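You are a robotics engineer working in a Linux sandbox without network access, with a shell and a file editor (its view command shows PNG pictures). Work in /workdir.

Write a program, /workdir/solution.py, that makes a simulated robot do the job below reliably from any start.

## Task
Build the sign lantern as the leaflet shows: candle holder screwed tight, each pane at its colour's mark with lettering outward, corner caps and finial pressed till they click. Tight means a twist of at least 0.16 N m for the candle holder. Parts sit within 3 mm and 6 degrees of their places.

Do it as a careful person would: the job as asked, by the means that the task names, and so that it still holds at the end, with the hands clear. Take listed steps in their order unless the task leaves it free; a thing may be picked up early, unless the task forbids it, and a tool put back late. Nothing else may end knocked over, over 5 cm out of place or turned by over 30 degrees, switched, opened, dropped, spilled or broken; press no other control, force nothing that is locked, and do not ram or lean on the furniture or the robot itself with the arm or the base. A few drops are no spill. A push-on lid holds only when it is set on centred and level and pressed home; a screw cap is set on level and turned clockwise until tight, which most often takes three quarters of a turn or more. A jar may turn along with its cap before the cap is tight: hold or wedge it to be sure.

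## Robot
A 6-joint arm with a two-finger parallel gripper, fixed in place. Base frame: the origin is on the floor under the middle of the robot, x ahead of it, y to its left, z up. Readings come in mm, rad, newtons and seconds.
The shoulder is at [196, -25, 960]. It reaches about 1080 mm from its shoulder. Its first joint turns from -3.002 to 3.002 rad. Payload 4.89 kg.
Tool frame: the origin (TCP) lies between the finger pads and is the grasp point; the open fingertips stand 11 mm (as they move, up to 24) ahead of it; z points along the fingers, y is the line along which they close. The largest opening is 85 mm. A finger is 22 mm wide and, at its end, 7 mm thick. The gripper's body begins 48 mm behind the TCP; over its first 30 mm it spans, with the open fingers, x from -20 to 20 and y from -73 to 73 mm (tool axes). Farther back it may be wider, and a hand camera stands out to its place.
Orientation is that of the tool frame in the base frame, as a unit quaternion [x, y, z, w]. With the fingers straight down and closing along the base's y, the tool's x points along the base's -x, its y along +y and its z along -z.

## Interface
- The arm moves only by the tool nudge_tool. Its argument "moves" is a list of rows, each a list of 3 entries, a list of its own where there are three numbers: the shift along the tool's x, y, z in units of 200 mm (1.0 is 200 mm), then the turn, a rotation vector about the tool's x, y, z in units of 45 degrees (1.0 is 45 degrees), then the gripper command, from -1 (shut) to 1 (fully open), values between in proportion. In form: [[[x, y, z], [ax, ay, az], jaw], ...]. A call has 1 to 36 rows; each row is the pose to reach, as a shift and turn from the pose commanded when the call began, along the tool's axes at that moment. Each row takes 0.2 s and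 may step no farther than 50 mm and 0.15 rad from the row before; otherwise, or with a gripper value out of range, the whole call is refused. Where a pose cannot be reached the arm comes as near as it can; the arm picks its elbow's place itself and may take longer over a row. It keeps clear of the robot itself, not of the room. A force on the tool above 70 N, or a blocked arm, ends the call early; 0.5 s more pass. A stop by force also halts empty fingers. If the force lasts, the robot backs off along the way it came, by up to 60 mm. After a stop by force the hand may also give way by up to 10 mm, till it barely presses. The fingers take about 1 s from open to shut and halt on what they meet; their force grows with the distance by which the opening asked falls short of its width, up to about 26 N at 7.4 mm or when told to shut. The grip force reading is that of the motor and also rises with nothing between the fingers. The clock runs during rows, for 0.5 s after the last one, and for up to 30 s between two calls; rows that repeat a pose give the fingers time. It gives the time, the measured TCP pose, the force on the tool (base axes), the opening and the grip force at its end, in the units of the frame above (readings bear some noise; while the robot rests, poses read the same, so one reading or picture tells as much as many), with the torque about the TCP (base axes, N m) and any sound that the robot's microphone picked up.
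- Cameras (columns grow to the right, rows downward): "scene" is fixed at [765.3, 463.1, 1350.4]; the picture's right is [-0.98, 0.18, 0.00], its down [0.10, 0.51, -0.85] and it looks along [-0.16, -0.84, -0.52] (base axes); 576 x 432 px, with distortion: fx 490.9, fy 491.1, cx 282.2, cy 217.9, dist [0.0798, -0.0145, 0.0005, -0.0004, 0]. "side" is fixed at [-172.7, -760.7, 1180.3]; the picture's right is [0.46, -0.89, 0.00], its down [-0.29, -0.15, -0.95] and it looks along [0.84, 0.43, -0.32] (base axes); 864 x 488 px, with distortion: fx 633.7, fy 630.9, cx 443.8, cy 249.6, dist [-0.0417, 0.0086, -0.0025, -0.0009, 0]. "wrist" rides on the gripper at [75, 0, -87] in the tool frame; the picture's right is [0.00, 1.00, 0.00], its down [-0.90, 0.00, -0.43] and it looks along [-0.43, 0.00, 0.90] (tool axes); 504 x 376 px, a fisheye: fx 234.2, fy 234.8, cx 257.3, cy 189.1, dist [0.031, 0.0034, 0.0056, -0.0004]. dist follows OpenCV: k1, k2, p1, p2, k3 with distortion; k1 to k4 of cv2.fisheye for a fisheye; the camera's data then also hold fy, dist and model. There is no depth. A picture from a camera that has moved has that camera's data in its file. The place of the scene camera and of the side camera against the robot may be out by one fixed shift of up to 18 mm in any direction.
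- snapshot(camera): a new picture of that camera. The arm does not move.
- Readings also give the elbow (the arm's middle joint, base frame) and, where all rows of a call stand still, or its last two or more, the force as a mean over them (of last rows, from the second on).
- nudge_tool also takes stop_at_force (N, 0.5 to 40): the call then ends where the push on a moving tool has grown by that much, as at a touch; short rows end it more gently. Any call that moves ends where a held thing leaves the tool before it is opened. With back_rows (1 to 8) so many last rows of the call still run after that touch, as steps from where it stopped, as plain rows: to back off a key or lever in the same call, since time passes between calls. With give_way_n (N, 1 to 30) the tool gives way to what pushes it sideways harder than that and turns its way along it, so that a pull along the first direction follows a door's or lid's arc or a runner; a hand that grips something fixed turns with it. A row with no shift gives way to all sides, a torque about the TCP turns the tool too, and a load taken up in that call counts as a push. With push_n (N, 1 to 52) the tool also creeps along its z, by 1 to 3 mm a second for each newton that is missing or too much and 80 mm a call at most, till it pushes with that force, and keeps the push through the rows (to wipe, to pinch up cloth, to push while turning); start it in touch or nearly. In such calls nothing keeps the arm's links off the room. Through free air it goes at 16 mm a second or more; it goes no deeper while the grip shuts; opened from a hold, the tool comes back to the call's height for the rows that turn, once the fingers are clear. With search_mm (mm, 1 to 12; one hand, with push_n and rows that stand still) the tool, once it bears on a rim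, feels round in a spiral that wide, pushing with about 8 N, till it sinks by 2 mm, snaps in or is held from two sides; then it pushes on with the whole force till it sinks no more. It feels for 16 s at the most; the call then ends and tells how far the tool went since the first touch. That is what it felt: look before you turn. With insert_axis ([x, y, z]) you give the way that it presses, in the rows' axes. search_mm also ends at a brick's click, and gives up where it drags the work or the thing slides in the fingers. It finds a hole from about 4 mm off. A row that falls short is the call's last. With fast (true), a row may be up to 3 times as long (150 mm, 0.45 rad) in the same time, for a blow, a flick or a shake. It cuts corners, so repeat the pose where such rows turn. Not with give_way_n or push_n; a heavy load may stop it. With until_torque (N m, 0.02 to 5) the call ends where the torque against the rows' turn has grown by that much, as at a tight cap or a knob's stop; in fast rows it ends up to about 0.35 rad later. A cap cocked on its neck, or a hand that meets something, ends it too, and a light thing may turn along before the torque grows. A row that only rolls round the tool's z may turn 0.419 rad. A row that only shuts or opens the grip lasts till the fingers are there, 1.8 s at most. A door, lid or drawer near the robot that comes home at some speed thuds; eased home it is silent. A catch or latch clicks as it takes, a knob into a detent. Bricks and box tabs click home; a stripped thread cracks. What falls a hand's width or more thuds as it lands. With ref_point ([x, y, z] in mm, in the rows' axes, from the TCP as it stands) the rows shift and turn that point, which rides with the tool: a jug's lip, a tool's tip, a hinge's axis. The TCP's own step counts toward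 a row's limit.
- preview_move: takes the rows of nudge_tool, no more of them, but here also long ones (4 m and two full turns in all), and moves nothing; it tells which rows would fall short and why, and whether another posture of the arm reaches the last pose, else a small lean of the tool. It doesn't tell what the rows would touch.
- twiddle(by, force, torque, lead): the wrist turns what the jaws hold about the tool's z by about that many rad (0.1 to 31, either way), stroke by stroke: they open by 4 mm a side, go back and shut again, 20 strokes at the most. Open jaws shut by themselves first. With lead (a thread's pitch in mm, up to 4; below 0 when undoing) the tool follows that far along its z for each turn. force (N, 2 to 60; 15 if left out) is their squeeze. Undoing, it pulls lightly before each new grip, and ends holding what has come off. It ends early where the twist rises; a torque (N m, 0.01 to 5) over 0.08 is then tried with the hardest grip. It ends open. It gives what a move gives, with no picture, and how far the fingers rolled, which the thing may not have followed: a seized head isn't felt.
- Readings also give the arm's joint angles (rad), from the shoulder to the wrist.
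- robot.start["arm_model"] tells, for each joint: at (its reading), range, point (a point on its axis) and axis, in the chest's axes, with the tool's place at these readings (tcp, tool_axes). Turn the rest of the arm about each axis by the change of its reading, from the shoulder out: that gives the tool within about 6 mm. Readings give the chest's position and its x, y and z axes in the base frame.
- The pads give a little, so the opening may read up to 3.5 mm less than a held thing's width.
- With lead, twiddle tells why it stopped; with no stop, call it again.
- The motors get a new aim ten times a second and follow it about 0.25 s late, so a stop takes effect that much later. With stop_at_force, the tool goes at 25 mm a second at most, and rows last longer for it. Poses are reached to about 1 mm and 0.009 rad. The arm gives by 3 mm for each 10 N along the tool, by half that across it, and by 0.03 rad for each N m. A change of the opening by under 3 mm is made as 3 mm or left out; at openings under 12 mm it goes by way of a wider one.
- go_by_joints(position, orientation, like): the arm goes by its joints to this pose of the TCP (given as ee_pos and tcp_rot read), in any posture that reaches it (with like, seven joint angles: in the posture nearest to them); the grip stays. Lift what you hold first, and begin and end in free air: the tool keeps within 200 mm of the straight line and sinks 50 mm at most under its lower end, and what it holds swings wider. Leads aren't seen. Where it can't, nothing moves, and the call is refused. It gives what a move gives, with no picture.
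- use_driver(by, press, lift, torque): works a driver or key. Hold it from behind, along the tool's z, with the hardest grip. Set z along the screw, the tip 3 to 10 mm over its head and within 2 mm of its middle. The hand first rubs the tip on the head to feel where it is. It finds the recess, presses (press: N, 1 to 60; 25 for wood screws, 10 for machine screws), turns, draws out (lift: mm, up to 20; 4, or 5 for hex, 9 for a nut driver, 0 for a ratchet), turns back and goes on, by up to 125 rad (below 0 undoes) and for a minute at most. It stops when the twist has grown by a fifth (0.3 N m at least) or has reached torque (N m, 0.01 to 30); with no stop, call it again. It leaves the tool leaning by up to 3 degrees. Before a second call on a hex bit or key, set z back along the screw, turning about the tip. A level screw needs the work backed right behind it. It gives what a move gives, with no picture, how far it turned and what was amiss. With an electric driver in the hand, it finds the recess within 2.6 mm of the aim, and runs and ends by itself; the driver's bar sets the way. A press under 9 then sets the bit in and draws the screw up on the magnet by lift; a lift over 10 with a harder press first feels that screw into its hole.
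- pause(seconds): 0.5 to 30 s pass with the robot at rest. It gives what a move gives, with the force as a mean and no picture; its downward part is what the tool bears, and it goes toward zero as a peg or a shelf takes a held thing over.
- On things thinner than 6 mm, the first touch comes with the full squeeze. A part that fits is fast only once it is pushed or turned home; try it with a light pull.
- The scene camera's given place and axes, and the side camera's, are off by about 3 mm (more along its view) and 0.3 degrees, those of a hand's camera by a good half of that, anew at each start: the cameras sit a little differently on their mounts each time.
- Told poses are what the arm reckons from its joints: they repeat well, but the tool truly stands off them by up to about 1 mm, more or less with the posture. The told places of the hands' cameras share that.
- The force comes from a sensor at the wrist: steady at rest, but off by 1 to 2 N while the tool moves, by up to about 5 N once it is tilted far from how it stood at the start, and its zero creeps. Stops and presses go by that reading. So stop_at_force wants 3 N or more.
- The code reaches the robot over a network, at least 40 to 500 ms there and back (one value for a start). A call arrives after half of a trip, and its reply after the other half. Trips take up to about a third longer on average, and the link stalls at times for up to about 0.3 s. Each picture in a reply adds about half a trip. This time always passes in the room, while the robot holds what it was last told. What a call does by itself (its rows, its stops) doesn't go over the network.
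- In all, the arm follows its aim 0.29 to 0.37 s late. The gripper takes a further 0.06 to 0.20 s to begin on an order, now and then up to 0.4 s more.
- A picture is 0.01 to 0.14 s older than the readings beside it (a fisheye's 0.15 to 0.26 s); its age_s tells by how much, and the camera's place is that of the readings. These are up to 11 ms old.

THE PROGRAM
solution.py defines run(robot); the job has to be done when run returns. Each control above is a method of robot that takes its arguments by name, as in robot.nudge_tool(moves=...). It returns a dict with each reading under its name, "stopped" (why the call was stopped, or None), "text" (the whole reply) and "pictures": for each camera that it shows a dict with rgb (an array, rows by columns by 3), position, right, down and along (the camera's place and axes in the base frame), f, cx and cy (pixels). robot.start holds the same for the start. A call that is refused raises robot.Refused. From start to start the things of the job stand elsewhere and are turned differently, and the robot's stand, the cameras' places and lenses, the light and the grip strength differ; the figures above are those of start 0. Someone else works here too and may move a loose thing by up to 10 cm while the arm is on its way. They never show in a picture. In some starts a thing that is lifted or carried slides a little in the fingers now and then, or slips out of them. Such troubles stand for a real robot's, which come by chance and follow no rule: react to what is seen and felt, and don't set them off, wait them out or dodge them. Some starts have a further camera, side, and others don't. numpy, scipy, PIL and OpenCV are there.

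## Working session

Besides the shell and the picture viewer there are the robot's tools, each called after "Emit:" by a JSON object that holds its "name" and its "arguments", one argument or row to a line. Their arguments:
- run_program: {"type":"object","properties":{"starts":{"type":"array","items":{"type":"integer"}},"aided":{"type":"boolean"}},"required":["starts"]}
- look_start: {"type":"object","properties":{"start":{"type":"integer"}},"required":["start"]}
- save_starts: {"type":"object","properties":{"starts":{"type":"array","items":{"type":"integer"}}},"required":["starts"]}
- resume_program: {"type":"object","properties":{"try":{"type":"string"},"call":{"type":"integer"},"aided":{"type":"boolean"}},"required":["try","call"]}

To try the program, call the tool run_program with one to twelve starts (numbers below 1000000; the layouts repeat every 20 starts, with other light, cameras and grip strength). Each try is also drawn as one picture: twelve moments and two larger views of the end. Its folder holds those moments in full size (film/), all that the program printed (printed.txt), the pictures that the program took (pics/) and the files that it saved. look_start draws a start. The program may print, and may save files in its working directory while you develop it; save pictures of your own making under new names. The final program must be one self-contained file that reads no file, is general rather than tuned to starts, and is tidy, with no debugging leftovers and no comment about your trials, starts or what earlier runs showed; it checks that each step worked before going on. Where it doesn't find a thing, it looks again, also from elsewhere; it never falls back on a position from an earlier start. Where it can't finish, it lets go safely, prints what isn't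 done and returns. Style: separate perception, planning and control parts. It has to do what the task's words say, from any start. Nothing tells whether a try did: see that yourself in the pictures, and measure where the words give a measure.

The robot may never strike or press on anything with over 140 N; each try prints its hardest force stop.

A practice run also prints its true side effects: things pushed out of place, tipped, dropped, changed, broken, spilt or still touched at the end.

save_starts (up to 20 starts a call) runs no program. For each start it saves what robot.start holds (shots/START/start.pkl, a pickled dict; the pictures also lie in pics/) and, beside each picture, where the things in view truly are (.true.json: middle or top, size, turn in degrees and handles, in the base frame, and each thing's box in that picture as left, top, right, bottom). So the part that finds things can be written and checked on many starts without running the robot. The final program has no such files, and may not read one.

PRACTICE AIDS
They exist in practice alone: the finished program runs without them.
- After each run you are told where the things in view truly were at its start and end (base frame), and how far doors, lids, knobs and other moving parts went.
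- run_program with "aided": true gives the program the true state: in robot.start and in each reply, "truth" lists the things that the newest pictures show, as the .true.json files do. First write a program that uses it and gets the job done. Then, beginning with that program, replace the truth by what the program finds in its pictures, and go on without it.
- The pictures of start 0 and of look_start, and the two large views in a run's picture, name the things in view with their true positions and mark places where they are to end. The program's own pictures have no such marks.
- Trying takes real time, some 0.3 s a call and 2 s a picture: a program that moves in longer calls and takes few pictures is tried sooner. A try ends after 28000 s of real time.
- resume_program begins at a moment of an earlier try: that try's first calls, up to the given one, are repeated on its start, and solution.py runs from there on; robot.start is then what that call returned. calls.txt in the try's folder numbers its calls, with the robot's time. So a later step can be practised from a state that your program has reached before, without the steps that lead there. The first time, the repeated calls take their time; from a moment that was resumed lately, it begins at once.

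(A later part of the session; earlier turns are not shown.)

```bash
cd /workdir; cat dev/src/50_job.py; cat dev/build.py; cat dev/hook.py
```

```text
# ======================================================================================
# The job
# ======================================================================================


class Builder:
    """Builds the lantern in the order of the leaflet."""

    TIGHT = 0.26        # N m, well over the least twist that counts as tight
    STROKE = 240        # degrees of one turn of the wrist

    def __init__(self, robot):
        self.arm, self.kit = Arm(robot), Kit()
        self.scout = Scout(self.arm, self.kit)
        self.fitter = Fitter(self.arm, self.kit, self.scout)
        self.scene_camera = told_camera_pose(robot.start["pictures"]["scene"])

    def steps(self):
        """(what is to be done, how) for each step."""
        step = functools.partial
        return [("finding the kit", self.survey), ("candle holder", self.fit_holder),
                ("candle", step(self.put_on, "candle", Seat(Pose(17.5 * Z), 12))),
                ("chimney", step(self.put_on, "chimney", Seat(Pose(17.5 * Z), 53, rim=9))),
                *[(f"post {k + 1}", self.fit_post) for k in range(4)],
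                *[(f"{colour} pane", step(self.fit_pane, colour)) for colour in PANE_COLOURS],
                ("top frame", step(self.put_on, "top frame", Seat(Pose(POST_LENGTH * Z), PIN))),
                *[(f"corner cap {k + 1}", step(self.fit_cap, k)) for k in range(4)],
                ("roof", self.fit_roof), ("finial", self.fit_finial)]

    def do(self, step):
        """Does a step; a part that slips out of the fingers is looked for, and the step begun anew."""
        arm, kit = self.arm, self.kit
        for attempt in range(3):
            try:
                return step()
            except Slipped:
                part, kit.held = kit.held, None
                part.pose = Pose.upright((arm.tool @ kit.hold).at_height(kit.floor + part.kind.rest).p, part.pose.yaw)
                arm.move(arm.reach.drawn_in(arm.aim.raised(LIFT)))
                self.scout.search_for(part, attempt)
        raise Trouble("the part keeps slipping out of the fingers")

    def withdraw(self):
        """Sets down what the fingers hold, and takes the hand away."""
        arm = self.arm
        try:
            if self.kit.held:
                arm.move(arm.reach.drawn_in(arm.aim.raised(LIFT)))
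                self.fitter.set_down(self.kit.held.upright)
            arm.move(arm.reach.drawn_in(arm.aim.at_height(max(arm.aim.p[2], LOOKOUT))))
        except Trouble as trouble:
            print(f"The hand could not be taken away: {trouble}.")

    def survey(self):
        eye = self.scene_camera
        workplace = eye.p + eye.R[:, 2] * (WORK_HEIGHT - eye.p[2]) / eye.R[2, 2]
        self.scout.find_lantern(self.arm.reach.bearing(workplace))
        self.scout.find_kit()

    def fit_holder(self):
        arm, kit, fitter = self.arm, self.kit, self.fitter
        holder = kit.loose("candle holder")[0]
        fitter.take(holder)
        if holder.lean:
            fitter.set_down(fitter.planner.handiest(holder, holder.home))
            fitter.take(holder)
        if holder.lean:
            raise Trouble("the candle holder cannot be taken from straight above")
        wound_back = arm.reach.easy_facing(kit.base.p) + self.STROKE / 2 + 10 - kit.base.yaw
        fitter.insert(Seat(Pose.upright(6.4 * Z, wound_back), 8))
        if self.screw_down() < 2:
            raise Trouble("the candle holder jammed before it was down")
        fitter.leave_on(Seat(Pose(3.5 * Z), 0))

    def screw_down(self):
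        """Turns the holder clockwise, stroke by stroke, until it is tight. Returns how many strokes it took."""
        arm = self.arm
        start, slack = arm.aim, arm.twist()
        for stroke in range(1, 11):
            arm.move(arm.aim.raised(-3.5))
            if arm.roll(self.STROKE, torque=0.14):
                for _ in range(12):
                    arm.send([arm.aim.stepped([0, 0, 0, 0, 0, 3])])
                    if arm.twist() - slack > self.TIGHT:
                        return stroke
            else:
                arm.move(arm.aim.raised(2.8))
            arm.work_fingers(self.kit.held.grip.opening)
            arm.move(Pose(arm.aim.p, start.R))
            arm.work_fingers(0)
        raise Trouble("the candle holder does not get tight")

    def put_on(self, name, seat, click=False):
        arm, fitter = self.arm, self.fitter
        part = self.kit.loose(name)[0]
        fitter.take(part)
        seat.pose = fitter.planner.handiest(part, seat.pose, self.kit.pose_of(seat.anchor))
        arm.clicked = False
        fitter.insert(seat)
        for force in 16, 23, 30:
            if click and not arm.clicked:
                arm.press(force)
        fitter.leave_on(seat)
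        if click and not arm.clicked:
            fitter.press_from_above(part)
            if not arm.clicked:
                raise Trouble(f"the {name} did not click")

    def fit_post(self):
        """Fills the free corner that lies farthest from the robot."""
        kit = self.kit
        free = [corner for corner in fourfold(np.array([CORNER, CORNER, 0]))
                if all(np.linalg.norm(corner - post.seat.p) > 20 for post in kit.fitted("post"))]
        corner = max(free, key=lambda corner: np.linalg.norm(kit.base @ corner - self.arm.reach.axis))
        self.put_on("post", Seat(Pose(corner), TENON))

    def fit_pane(self, colour):
        part = self.kit.loose(f"{colour} pane")[0]

        def seat_for(way):
            outward = np.sign(part.front @ way.R[:, 1])
            return Pose(R=turn(Z, 90 * self.kit.marks[colour])) @ Pose.upright(CORNER * X, -90 * outward)

        self.fitter.take(part, seat_for)
        seat = Seat(seat_for(part.pose), POST_LENGTH + PIN)
        self.fitter.insert(seat)
        self.fitter.leave_on(seat)

    def fit_cap(self, number):
        self.put_on("corner cap", Seat(Pose(120.7 * Z), 10, anchor=self.kit.fitted("post")[number]), click=True)

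    def fit_roof(self):
        self.put_on("roof", Seat(Pose(3.6 * Z), 7, anchor=self.kit.fitted("top frame")[0]))

    def fit_finial(self):
        self.put_on("finial", Seat(Pose(52.6 * Z), 10, anchor=self.kit.fitted("roof")[0]), click=True)


def run(robot):
    builder = Builder(robot)
    steps = builder.steps()
    for done, (name, step) in enumerate(steps):
        try:
            builder.do(step)
        except Trouble as trouble:
            print(f"Stopped at {name}: {trouble}. Not done: {', '.join(name for name, _ in steps[done:])}.")
            break
    else:
        print("The lantern is built.")
    builder.withdraw()
"""usage: build.py [stop=N] [resume=runs/xxx:step] [final]"""
import sys,glob,pickle,base64
a=dict(x.split('=') if '=' in x else (x,1) for x in sys.argv[1:])
src=''.join(open(f).read() for f in sorted(glob.glob('/workdir/dev/src/*.py')))
if 'final' not in a:
    res=None
    if 'resume' in a:
        d,k=a['resume'].split(':'); st=[s for s in pickle.load(open(d+'/dev.pkl','rb'))['states'] if s['k']==int(k)][0]
        res=base64.b64encode(pickle.dumps(st)).decode(); print('resume',d,'at call',st['n'])
    src+=f"\nSTOP={a.get('stop',99)}\nFRESH={a.get('fresh',0)}\nRESUME={res!r}\n"+open('/workdir/dev/hook.py').read()
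    if 'extra' in a: src+=open(a['extra']).read()
open('/workdir/solution.py','w').write(src); compile(src,'s','exec')


# ---------------- dev hook ----------------
import pickle, sys, time, traceback, base64
np.set_printoptions(suppress=True, precision=1, linewidth=200)
_LOG = []; _VIEWS = []; _N = [0]; _STATES = []
def log(*a): _LOG.append(' '.join(str(x) for x in a))
def _ps(p): return f'{p.p} yaw {p.yaw:.1f} tilt {p.tilt:.1f}'
def _pk(p): return None if p is None else (p.p, p.R)
def _name(shape): return next((k for k, v in globals().items() if v is shape and k.isupper()), '?')
def _rr(rep):
    R = Rotation.from_quat(rep['tcp_rot']).as_matrix(); return f"{heading(R[:, 1]) + 90:.1f}/{np.degrees(np.arcsin(R[0, 2])):.1f},{np.degrees(np.arcsin(R[1, 2])):.1f}"
class _Proxy:
    def __init__(s, r): s.r = r; s.start = r.start; s.Refused = r.Refused
    def __getattr__(s, k):
        f = getattr(s.r, k)
        def g(**kw):
            _N[0] += 1
            try: rep = f(**kw)
            except Exception as e:
                log(f'#{_N[0]} {k} REFUSED {e}'); raise
            if k != 'snapshot':
                o = {a: (np.round(b, 2).tolist() if isinstance(b, list) else b) for a, b in kw.items() if a != 'moves'}
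                m = kw.get('moves'); who = [fr.name for fr in traceback.extract_stack()[:-2] if fr.name != 'g']
                extra = ' | '.join(l for l in rep['text'].split('\n') if l and l.split(':')[0] not in ('clock', 'ee_pos', 'tcp_rot', 'contact_force', 'ft_torque', 'grip_width', 'grip_force', 'joint angles', 'elbow', 'chest position', 'chest axes', "joints allow a turn about the tool's z of"))
                log(f"#{_N[0]} {'.'.join(who[-2:])} n={len(m) if m else ''} {o or ''} t={rep.get('clock')} p={rep.get('ee_pos')} r={_rr(rep)} F={rep.get('contact_force')} T={rep.get('ft_torque')} w={rep.get('grip_width')}/{rep.get('grip_force')} {extra.replace('the force on the tool changed by as much as was asked', 'force').replace('; the commanded pose now lies on the row', '@').split('@')[0][:330]}")
            return rep
        return g
_look = Arm.look
def _l(self):
    v = _look(self); who = '.'.join([fr.name for fr in traceback.extract_stack()[:-1] if fr.name != 'g'][-3:])
    v.meta = dict(n=_N[0], who=who, tool=_pk(v.tool), mount=_pk(v.mount), opening=self.opening, lens=v.lens.__dict__, fits=[])
    _VIEWS.append(v.meta); log(f'#{_N[0]} LOOK {len(_VIEWS)-1} {who} {v.tool.p}'); return v
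Arm.look = _l
_fit = fit_shape
def fit_shape(shape, guess, views, *a, **k):
    f = _fit(shape, guess, views, *a, **k); f.shape, f.guess, f.views = shape, guess, views
    if sys._getframe(1).f_code.co_name not in ('<listcomp>', 'on_tray_or_table', 'refit', 'find_base'): _note(f, guess)
    return f
def _note(f, guess):
    if hasattr(f.views[-1], 'meta'): f.views[-1].meta['fits'].append((_name(f.shape), _pk(f.pose), f.support))
    log(f'    fit {_name(f.shape)} {_ps(f.pose)} sup {f.support:.2f}/{f.count} d={np.round(f.pose.p-guess.p,2).tolist()} r={rotation_vector(f.pose.R@guess.R.T)}')
_refit, _fit_held = refit, fit_held
def refit(kind, guess, *a, **k):
    f = _refit(kind, guess, *a, **k)
    if sys._getframe(1).f_code.co_name != 'find_parts': _note(f, guess)
    return f
def fit_held(shape, hold, views, *a):
    h, gain = _fit_held(shape, hold, views, *a); e = hold.inverse() @ h
    if hasattr(views[-1], 'meta'): views[-1].meta['fits'].append((_name(shape), _pk(views[-1].tool @ h), gain)); views[-1].meta['hold'] = _pk(hold)
    log(f'    held {_name(shape)} gain {gain:.2f} foot {e.p} swing {','.join(f'{x:.1f}' for x in rotation_vector(e.R))} views {len(views)} sw {a[-1]}'); return h, gain
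def _wrap(cls, name, before=None, after=None):
    f = getattr(cls, name)
    def g(self, *a, **k):
        if before: before(self, *a)
        r = f(self, *a, **k)
        if after: after(self, r, *a)
        return r
    g.__name__ = name; setattr(cls, name, g)
for _n in 'lower', 'slide_in': _wrap(Fitter, _n, after=lambda s, r, seat: log(f'    gap {s.gap(seat):.1f} off {(s.arm.tool @ s.kit.hold).p[:2] - (s.kit.pose_of(seat.anchor) @ seat.pose).p[:2]}'))
_wrap(Fitter, 'line_up', before=lambda s, seat, k: k and log('NOTE attempt', k))
_wrap(Fitter, 'take', after=lambda s, r, p, *a: log(f'    took lean {p.lean} offset {p.offset}'))
_wrap(Scout, 'search_for', after=lambda s, r, p, *a: log(f'NOTE found {p.kind.name} {_ps(p.pose)}'))
_lc = lettering_contrast
def lettering_contrast(*a):
    c = _lc(*a); log('    lettering', round(c, 3)); return c
def _state(b, k):
    a, t = b.arm, b.kit
    return dict(k=k, n=_N[0], base=_pk(t.base), marks=t.marks, trays=[_pk(x) for x in t.trays], fixtures=[(_name(s), _pk(p)) for s, p in t.fixtures if _name(s) != "?"], mount=_pk(a.mount), offs=list(a.camera_offsets), aim=_pk(a.aim), jaw=a.jaw, axis=a.reach.shoulder, eye=_pk(b.scene_camera),
                parts=[(p.kind.name, _pk(p.pose), _pk(p.seat), {x: y for x, y in p.__dict__.items() if isinstance(y, (bool, int, float))}) for p in t.parts])
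_run, _steps, _init, _do = run, Builder.steps, Builder.__init__, Builder.do
def run(robot):
    global RESUME
    r = _Proxy(robot); first = 0; st = None
    if robot.start['clock'] < 1: RESUME = None
    if RESUME:
        st = pickle.loads(base64.b64decode(RESUME)); r.start = dict(r.start); first = st['k']; _N[0] = st['n']
        r.start.setdefault('arm_model', {'point': [st['axis'] - np.array(r.start['chest position'])]})
        r.start['pictures'] = {'scene': dict(position=st['eye'][0], right=st['eye'][1][:, 0], down=st['eye'][1][:, 1], along=st['eye'][1][:, 2])}
    def init(b, robot):
        _init(b, robot); b.k = first
        if st:
            a, t = b.arm, b.kit; t.base = Pose(*st['base']); t.marks = st['marks']; t.trays = [Pose(*x) for x in st["trays"]]; t.fixtures = [(globals()[n], Pose(*p)) for n, p in st["fixtures"]]; a.mount = Pose(*st['mount']); a.camera_offsets = st['offs']; a.aim = Pose(*st['aim']); a.jaw = st['jaw']
            for n, p, s, more in st['parts']:
                t.parts.append(Part(KINDS[n], Pose(*p))); t.parts[-1].seat = s and Pose(*s); t.parts[-1].__dict__.update(more)
    def do(b, step):
        log(f'==== {b.k} {_steps(b)[b.k][0]}'); t = time.time()
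        try: _do(b, step)
        except Exception:
            log(traceback.format_exc()); b.arm.look(); raise
        b.k += 1; _STATES.append(_state(b, b.k)); log(f'    step took {time.time()-t:.0f}s')
        if b.k == 1:
            log('mount', b.arm.mount.p, 'base', _ps(b.kit.base))
            for p in b.kit.parts: log('  ', p.kind.name, _ps(p.pose))
    Builder.__init__, Builder.do = init, do
    Builder.steps = lambda b: _steps(b)[first:STOP if RESUME or not FRESH else FRESH]
    try: _run(r)
    except Exception: print('CRASH', traceback.format_exc()[-400:])
    finally:
        open('log.txt', 'w').write('\n'.join(_LOG) + '\n'); pickle.dump(dict(views=_VIEWS, states=_STATES), open('dev.pkl', 'wb'))
```

```bash
cd /workdir; ls runs | tail -8; cat dev/x_drop.py; cat dev/lg.sh; cat dev/rv.py; W=260 dev/lg.sh 021_57 520 540 2>&1 | head -60
```

```text
019_start62
020_start48
020_start49
020_start51
020_start57
021_start48
021_start49
021_start57
import random
_rng = random.Random()
_take = Fitter.take; _dropped = set(); _mode = [0]
def _t(self, part, seat_for=None):
    arm = self.arm; first = id(part) not in _dropped; _dropped.add(id(part)); n = len(self.kit.fitted(part.kind.name))
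    if first and ((part.shape is POST and n == 1) or part.kind.name == 'blue pane'):
        self.try_to_take(part, seat_for); log('NOTE staged stay'); arm.work_fingers(part.grip.width + 6); arm.move(arm.aim.raised(80)); arm.work_fingers(0); arm.move(arm.aim.raised(5))
    _take(self, part, seat_for)
    if first and part.shape in (CANDLE, FINIAL) or first and part.shape is CAP and n == 2:
        old = part.pose; tray = min(self.kit.trays, key=lambda t: np.linalg.norm(t.p - old.p))
        spots = [tray @ np.array([sx * 165., y, -4]) for sx in (-1, 1) for y in range(-140, 141, 20)]
        spots = [s for s in spots if np.linalg.norm(s - self.kit.base.p) < 260 and clearance(s[None] + 15 * Z, self.kit.obstacles(), 100) > 24]
        s = min(spots, key=lambda s: np.linalg.norm(s - old.p)); log(f'NOTE staged table {s}')
        self.set_down(self.planner.handiest(part, Pose(s))); part.pose = old; _take(self, part, seat_for)
    elif first and part.shape in (FRAME, CAP, ROOF):
        h = _rng.uniform(25, 70); log(f'NOTE staged drop {h:.0f}'); arm.move(arm.aim.raised(h - LIFT))
        arm.work_fingers(part.grip.width + 3.5); arm.work_fingers(0); arm.move(arm.aim.raised(LIFT))
    if first and (part.shape is CHIMNEY or part.kind.name == 'orange pane'):
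        log('NOTE staged base'); self.kit.base = self.kit.base.stepped([30, -25, 0, 0, 0, 12])
Fitter.take = _t
_press = Arm.press; _put = Builder.put_on
def _p(self, name, seat, click=False):
    skip = name == 'finial' or (name == 'corner cap' and len(self.kit.fitted(name)) == 1)
    Arm.press = (lambda a, f, **k: None if (f in (16, 23, 30)) else _press(a, f, **k)) if skip else _press
    return _put(self, name, seat, click)
Builder.put_on = _p
#!/bin/bash
# lg.sh run from to : compact log of steps from..to
f=$(ls -d /workdir/runs/$1* | head -1)/log.txt
awk -v a=$2 -v b=${3:-$2} '/^==== /{on=($2>=a && $2<=b)} on' $f | sed -E "s/\{'stop_at_force': ([0-9.]+)\}/saf\1/; s/ t=[0-9.]+//; s/mean force: /mF/; s/, /,/g; s/ +/ /g; s/'//g; s/; the commanded pose is now the measured one/ (=meas)/; s/try_to_take/take/; s/<lambda>\.//; s/fit_simple\.//" | cut -c1-${W:-215}
import sys; sys.path.insert(0,'/workdir/dev')
from dv import *
import time,json
class Run:
    def __init__(s,d):
        s.d=d if '/' in d else sorted(glob.glob(f'/workdir/runs/{d}*'))[0]; x=pickle.load(open(s.d+'/dev.pkl','rb')); s.meta=x['views']; s.states=x['states']
        s.files=sorted(glob.glob(s.d+'/pics/*_wrist.png'),key=lambda f:int(os.path.basename(f).split('_')[0]))[-len(s.meta):]
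    def __getitem__(s,k):
        m=s.meta[k]; v=View(dict(rgb=cv2.imread(s.files[k])[...,::-1],f=1,cx=0,cy=0),Pose(*m['tool']),Pose(*(s.states[0]['mount'] if s.states else m['mount'])),m['opening']); v.lens.__dict__.update(m['lens'])
        v.fits=[(globals()[n],Pose(*p),su) for n,p,su in m['fits']]; v.who=m['who']; return v
if __name__=='__main__':
    # rv.py run cols size k[:fitindex] ... ; k alone with 'f' prefix = full picture
    r=Run(sys.argv[1]); cols=int(sys.argv[2]); size=int(sys.argv[3]); ims=[]
    for a in sys.argv[4:]:
        if a[0]=='f':
            v=r[int(a[1:])]; im=cv2.resize(v.image[...,::-1].astype(np.uint8),(size,size*376//504),interpolation=cv2.INTER_CUBIC); cv2.putText(im,a,(3,14),0,.5,(255,255,255),1)
            ims.append(im if all(x[0]=='f' for x in sys.argv[4:]) else cv2.copyMakeBorder(im,0,size-im.shape[0],0,0,0)); continue
        k,*j=a.split(':'); v=r[int(k)]; f=[v.fits[int(i)] for i in j] if j else v.fits[:1]
        ims.append(overlay(v,[x[:2] for x in f],size,f'{a} {f[0][2]:.2f}'))
    sheet(ims,cols)
ls: cannot access '/workdir/runs/021_57*': No such file or directory
awk: fatal: cannot open file `/log.txt' for reading: No such file or directory
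```

```bash
cd /workdir; grep -n "#52[0-9]\|#53[0-9]\|NOTE" runs/021_start57/log.txt | cut -c1-330 | tail -40; cat runs/021_start57/printed.txt | tail
```

```text
154:NOTE staged table [ 404.  -323.5  728.6]
169:NOTE found candle [ 402.8 -324.6  728.6] yaw 0.0 tilt 0.0
216:NOTE staged base
224:NOTE attempt 1
291:NOTE staged stay
303:NOTE found post [ 714.2 -253.2  748.6] yaw 131.5 tilt 0.0
459:NOTE staged stay
470:NOTE found blue pane [ 289.6 -527.2  732.6] yaw 51.6 tilt 1.1
530:NOTE staged base
541:NOTE attempt 1
608:NOTE staged drop 49
619:NOTE found top frame [714.5 -44.6 740.6] yaw 41.0 tilt 0.0
667:NOTE staged drop 47
678:NOTE found corner cap [574.  -85.7 732.6] yaw 0.0 tilt 0.0
730:NOTE staged drop 59
741:NOTE found corner cap [ 678.  -201.   732.6] yaw 0.0 tilt 0.0
778:#520 press_from_above.feel n=15 {'stop_at_force': 4.0} t=1082.3 p=[533.7, -373.6, 921.6] r=141.8/-0.0,-0.4 F=[-0.4, -1.4, 0.0] T=[0.22, -0.06, 0.01] w=0.0/16.2 stopped in row 11: force
779:#521 <lambda>.press n=4 {'push_n': 24, 'insert_axis': [0.0, -0.0, 1.0]} t=1083.8 p=[534.4, -374.2, 920.1] r=141.9/0.3,-0.8 F=[-2.1, -0.4, 23.4] T=[0.21, -0.14, 0.01] w=0.0/16.2 mean force: [-1.63, -0.64, 17.05] | heard: snap
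780:#522 <lambda>.press n=2  t=1085.0 p=[533.5, -373.1, 920.3] r=141.8/0.1,-0.4 F=[-0.1, -1.3, 2.1] T=[0.14, -0.01, 0.0] w=0.0/15.8 
781:#523 press_from_above.move n=5  t=1086.7 p=[533.3, -373.0, 950.1] r=141.8/-0.0,-0.4 F=[-1.2, -0.8, -2.0] T=[0.13, -0.16, 0.01] w=0.0/20.7 
784:#524 travel.move n=16  t=1090.8 p=[644.0, -162.3, 838.1] r=165.1/0.2,-0.3 F=[0.0, -1.4, -1.3] T=[0.2, 0.0, 0.02] w=34.7/0.0 
785:#525 LOOK 145 take.try_to_take.look_over [ 643.9 -162.2  838.1]
787:#526 try_to_take.move n=9  t=1093.5 p=[644.0, -163.3, 813.1] r=165.1/0.2,-0.3 F=[0.0, -1.9, -1.4] T=[0.28, 0.0, 0.0] w=34.7/0.0 
788:#527 try_to_take.feel n=11 {'stop_at_force': 8.0} t=1096.4 p=[643.9, -163.5, 758.3] r=165.2/0.2,-0.3 F=[-0.8, -0.6, -1.5] T=[0.08, -0.1, 0.01] w=34.7/0.0 
789:#528 LOOK 146 _t.take.try_to_take [ 644.2 -163.4  758. ]
792:#529 settle.move n=5  t=1098.3 p=[644.1, -162.3, 758.5] r=165.2/0.2,-0.3 F=[-0.7, -0.8, -1.4] T=[0.11, -0.08, 0.01] w=34.7/0.1 
793:#530 try_to_take.work_fingers n=3  t=1100.2 p=[644.1, -162.3, 758.4] r=165.2/0.2,-0.3 F=[-0.6, -0.7, -1.5] T=[0.1, -0.07, 0.02] w=16.7/25.7 mean force: [-0.69, -0.71, -1.48]
794:#531 LOOK 147 _t.take.try_to_take [ 644.4 -162.2  758.2]
795:#532 take.move n=6  t=1102.2 p=[643.5, -161.9, 808.0] r=165.2/0.2,-0.3 F=[-0.9, -1.2, -2.1] T=[0.16, -0.12, -0.01] w=16.7/26.1 
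797:NOTE staged table [ 563.  -192.7  728.6]
798:#533 travel.move n=17  t=1106.1 p=[567.2, -195.6, 855.0] r=164.5/-0.4,-4.8 F=[-1.6, 0.3, 1.7] T=[0.06, -0.07, -0.01] w=16.7/26.1 stops so far: 1, the hardest at 80 N | stopped in row 16: the force on the tool passed its limit at 80 N (the readings are from after the stop); the commanded pose is now the measured one
826:#534 LOOK 148 run.run.do [ 567.3 -195.6  854.8]
827:#535 withdraw.move n=6  t=1108.2 p=[567.4, -196.0, 904.4] r=164.7/-0.3,-4.8 F=[0.1, -1.0, -2.4] T=[0.12, 0.03, -0.01] w=16.7/26.0 stops so far: 1, the hardest at 80 N
828:#536 travel.move n=12  t=1111.3 p=[644.6, -162.5, 807.2] r=165.1/0.2,0.1 F=[-0.3, -1.6, -1.5] T=[0.23, -0.03, 0.02] w=16.7/25.9 stops so far: 1, the hardest at 80 N
829:#537 set_down.feel n=28 {'stop_at_force': 4.0} t=1117.4 p=[644.8, -162.4, 758.5] r=165.1/0.2,-0.0 F=[-0.2, -1.8, -0.3] T=[0.24, -0.05, 0.02] w=16.7/25.8 stops so far: 1, the hardest at 80 N | stopped in row 27: force
830:#538 let_go.work_fingers n=3  t=1119.1 p=[644.8, -162.4, 758.5] r=165.1/0.2,0.1 F=[-0.4, -1.7, -0.6] T=[0.25, -0.06, 0.02] w=31.3/0.0 mean force: [-0.54, -1.58, -0.53] | stops so far: 1, the hardest at 80 N
831:#539 let_go.move n=6  t=1121.0 p=[644.9, -162.4, 813.5] r=165.1/0.2,-0.0 F=[-0.5, -0.6, -1.4] T=[0.09, -0.06, -0.01] w=31.3/0.0 stops so far: 1, the hardest at 80 N
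Stopped at corner cap 3: the arm was stopped: stopped in row 16: the force on the tool passed its limit at 80 N (the readings are from after the stop); the commanded pose is now the measured one. Not done: corner cap 3, corner cap 4, roof, finial.
```

```bash
cd /workdir; grep -n "====\|NOTE\|search_for_lantern\|set_down" runs/021_start49/log.txt | cut -c1-300 | tail -60; cat runs/021_start49/printed.txt | tail -5
```

```text
1:==== 0 finding the kit
58:==== 1 candle holder
135:==== 2 candle
149:NOTE staged table [ 554.3 -318.1  729.3]
151:#103 set_down.feel n=28 {'stop_at_force': 4.0} t=250.2 p=[553.6, -317.6, 771.1] r=210.9/-0.2,-0.2 F=[-0.2, -0.7, 1.1] T=[0.08, -0.05, 0.02] w=15.7/37.9 stopped in row 28: force
163:NOTE found candle [ 552.5 -318.5  733.3] yaw 0.0 tilt 0.0
198:==== 3 chimney
212:NOTE staged base
218:#148 LOOK 36 line_up.search_for_lantern.look_at [ 671.7 -325.8  967.2]
220:NOTE attempt 1
241:==== 4 post 1
274:==== 5 post 2
286:NOTE staged stay
298:NOTE found post [ 865.  -263.8  749.3] yaw 134.9 tilt 0.0
332:==== 6 post 3
366:==== 7 post 4
399:==== 8 yellow pane
437:==== 9 blue pane
454:NOTE staged stay
465:NOTE found blue pane [ 445.8 -529.3  733.3] yaw 49.9 tilt 0.1
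504:==== 10 orange pane
524:NOTE staged base
529:#351 LOOK 96 line_up.search_for_lantern.look_at [ 671.6 -325.5 1000. ]
531:#353 LOOK 97 line_up.search_for_lantern.look_at [ 662.5 -293.5 1007. ]
533:#355 LOOK 98 line_up.search_for_lantern.look_at [ 638.8 -339.6 1023. ]
534:NOTE attempt 1
539:#359 LOOK 100 line_up.search_for_lantern.look_at [ 671.6 -327.5  999.1]
541:#361 LOOK 101 line_up.search_for_lantern.look_at [ 662.3 -293.5 1007. ]
543:#363 LOOK 102 line_up.search_for_lantern.look_at [ 638.9 -339.4 1022.7]
544:NOTE attempt 2
549:#367 LOOK 104 line_up.search_for_lantern.look_at [ 671.6 -327.3  999.4]
551:#369 LOOK 105 line_up.search_for_lantern.look_at [ 662.1 -293.4 1007.1]
553:#371 LOOK 106 line_up.search_for_lantern.look_at [ 638.7 -339.4 1022.8]
554:NOTE attempt 3
559:#375 LOOK 108 line_up.search_for_lantern.look_at [ 672.6 -326.   999.4]
561:#377 LOOK 109 line_up.search_for_lantern.look_at [ 662.7 -293.4 1006.5]
563:#379 LOOK 110 line_up.search_for_lantern.look_at [ 639.2 -339.6 1022.8]
564:NOTE attempt 4
569:#383 LOOK 112 line_up.search_for_lantern.look_at [ 671.3 -325.5  999.9]
571:#385 LOOK 113 line_up.search_for_lantern.look_at [ 663.  -293.5 1007. ]
573:#387 LOOK 114 line_up.search_for_lantern.look_at [ 639.7 -339.6 1022.5]
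574:NOTE attempt 5
579:#391 LOOK 116 line_up.search_for_lantern.look_at [ 672.2 -327.1  999.3]
581:#393 LOOK 117 line_up.search_for_lantern.look_at [ 662.9 -293.6 1007.1]
583:#395 LOOK 118 line_up.search_for_lantern.look_at [ 639.2 -339.6 1023.4]
600:#399 set_down.feel n=28 {'stop_at_force': 4.0} t=899.1 p=[547.6, -613.5, 853.5] r=51.1/-0.0,0.1 F=[-0.3, -0.6, 0.8] T=[0.1, -0.09, 0.02] w=2.9/32.5 stopped in row 16: force
Stopped at orange pane: the orange pane does not go into its place. Not done: orange pane, green pane, top frame, corner cap 1, corner cap 2, corner cap 3, corner cap 4, roof, finial.
```

```bash
cd /workdir; python dev/rv.py runs/021_start49 3 504 f96 f97 f98; sed -n 524,534p runs/021_start49/log.txt | cut -c1-250; sed -n 584,606p runs/021_start49/log.txt | cut -c1-250
```

```text
NOTE staged base
#348 travel.move n=23  t=774.4 p=[572.3, -347.7, 1024.0] r=134.0/-0.2,0.2 F=[-0.1, -1.3, -1.1] T=[0.19, -0.02, 0.0] w=2.9/32.5 
#349 LOOK 95 fit_pane.insert.line_up [ 572.2 -347.6 1024.2]
    fit BASE [ 641.6 -310.4  757.3] yaw -48.5 tilt 0.0 sup 0.26/74 d=[-0.87, 1.34, 0.0] r=[ 0.   0.  -1.7]
#350 travel.move n=11  t=777.8 p=[671.6, -325.6, 999.7] r=152.8/0.1,-0.0 F=[-0.2, -0.8, -0.5] T=[0.13, -0.04, 0.0] w=2.9/33.2 
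#351 LOOK 96 line_up.search_for_lantern.look_at [ 671.6 -325.5 1000. ]
#352 travel.move n=22  t=783.5 p=[662.3, -293.2, 1007.1] r=222.6/0.2,0.2 F=[-0.1, -0.4, -0.5] T=[0.08, -0.01, 0.02] w=2.9/32.9 
#353 LOOK 97 line_up.search_for_lantern.look_at [ 662.5 -293.5 1007. ]
#354 travel.move n=26  t=789.9 p=[638.6, -339.6, 1023.2] r=83.1/0.1,0.1 F=[0.5, -0.4, -1.2] T=[0.07, 0.08, -0.01] w=2.9/33.2 
#355 LOOK 98 line_up.search_for_lantern.look_at [ 638.8 -339.6 1023. ]
NOTE attempt 1
Traceback (most recent call last):
  File "solution.py", line 1735, in do
    try: _do(b, step)
         ~~~^^^^^^^^^
  File "solution.py", line 1528, in do
    return step()
  File "solution.py", line 1619, in fit_pane
    self.fitter.insert(seat)
    ~~~~~~~~~~~~~~~~~~^^^^^^
  File "solution.py", line 1454, in insert
    raise Trouble(f"the {part.kind.name} does not go into its place")
<run_path>.Trouble: the orange pane does not go into its place

#396 LOOK 119 run.run.do [ 639.2 -339.6 1023.2]
#397 withdraw.move n=6  t=890.5 p=[638.9, -339.6, 1073.2] r=83.0/-0.2,0.2 F=[-0.2, -0.5, -1.3] T=[0.1, -0.04, -0.01] w=2.9/32.5 
#398 travel.move n=19  t=895.3 p=[546.9, -613.3, 878.5] r=51.1/-0.2,0.2 F=[0.0, -0.8, -0.5] T=[0.14, -0.02, 0.02] w=2.9/32.7 
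#399 set_down.feel n=28 {'stop_at_force': 4.0} t=899.1 p=[547.6, -613.5, 853.5] r=51.1/-0.0,0.1 F=[-0.3, -0.6, 0.8] T=[0.1, -0.09, 0.02] w=2.9/32.5 stopped in row 16: force
#400 let_go.work_fingers n=3  t=900.8 p=[547.6, -613.5, 853.5] r=51.1/-0.0,0.1 F=[-0.4, -0.5, 0.1] T=[0.09, -0.05, 0.02] w=16.7/0.0 mean force: [-0.24, -0.51, 0.1]
#401 let_go.move n=6  t=902.8 p=[547.5, -613.2, 908.0] r=51.1/-0.1,0.2 F=[-0.1, -0.8, -0.7] T=[0.13, -0.02, 0.0] w=16.7/0.0 
#402 withdraw.move n=9  t=905.4 p=[547.7, -613.2, 1090.2] r=51.1/-0.0,0.1 F=[-0.2, -0.4, -0.4] T=[0.07, -0.04, 0.0] w=16.7/0.0 
```

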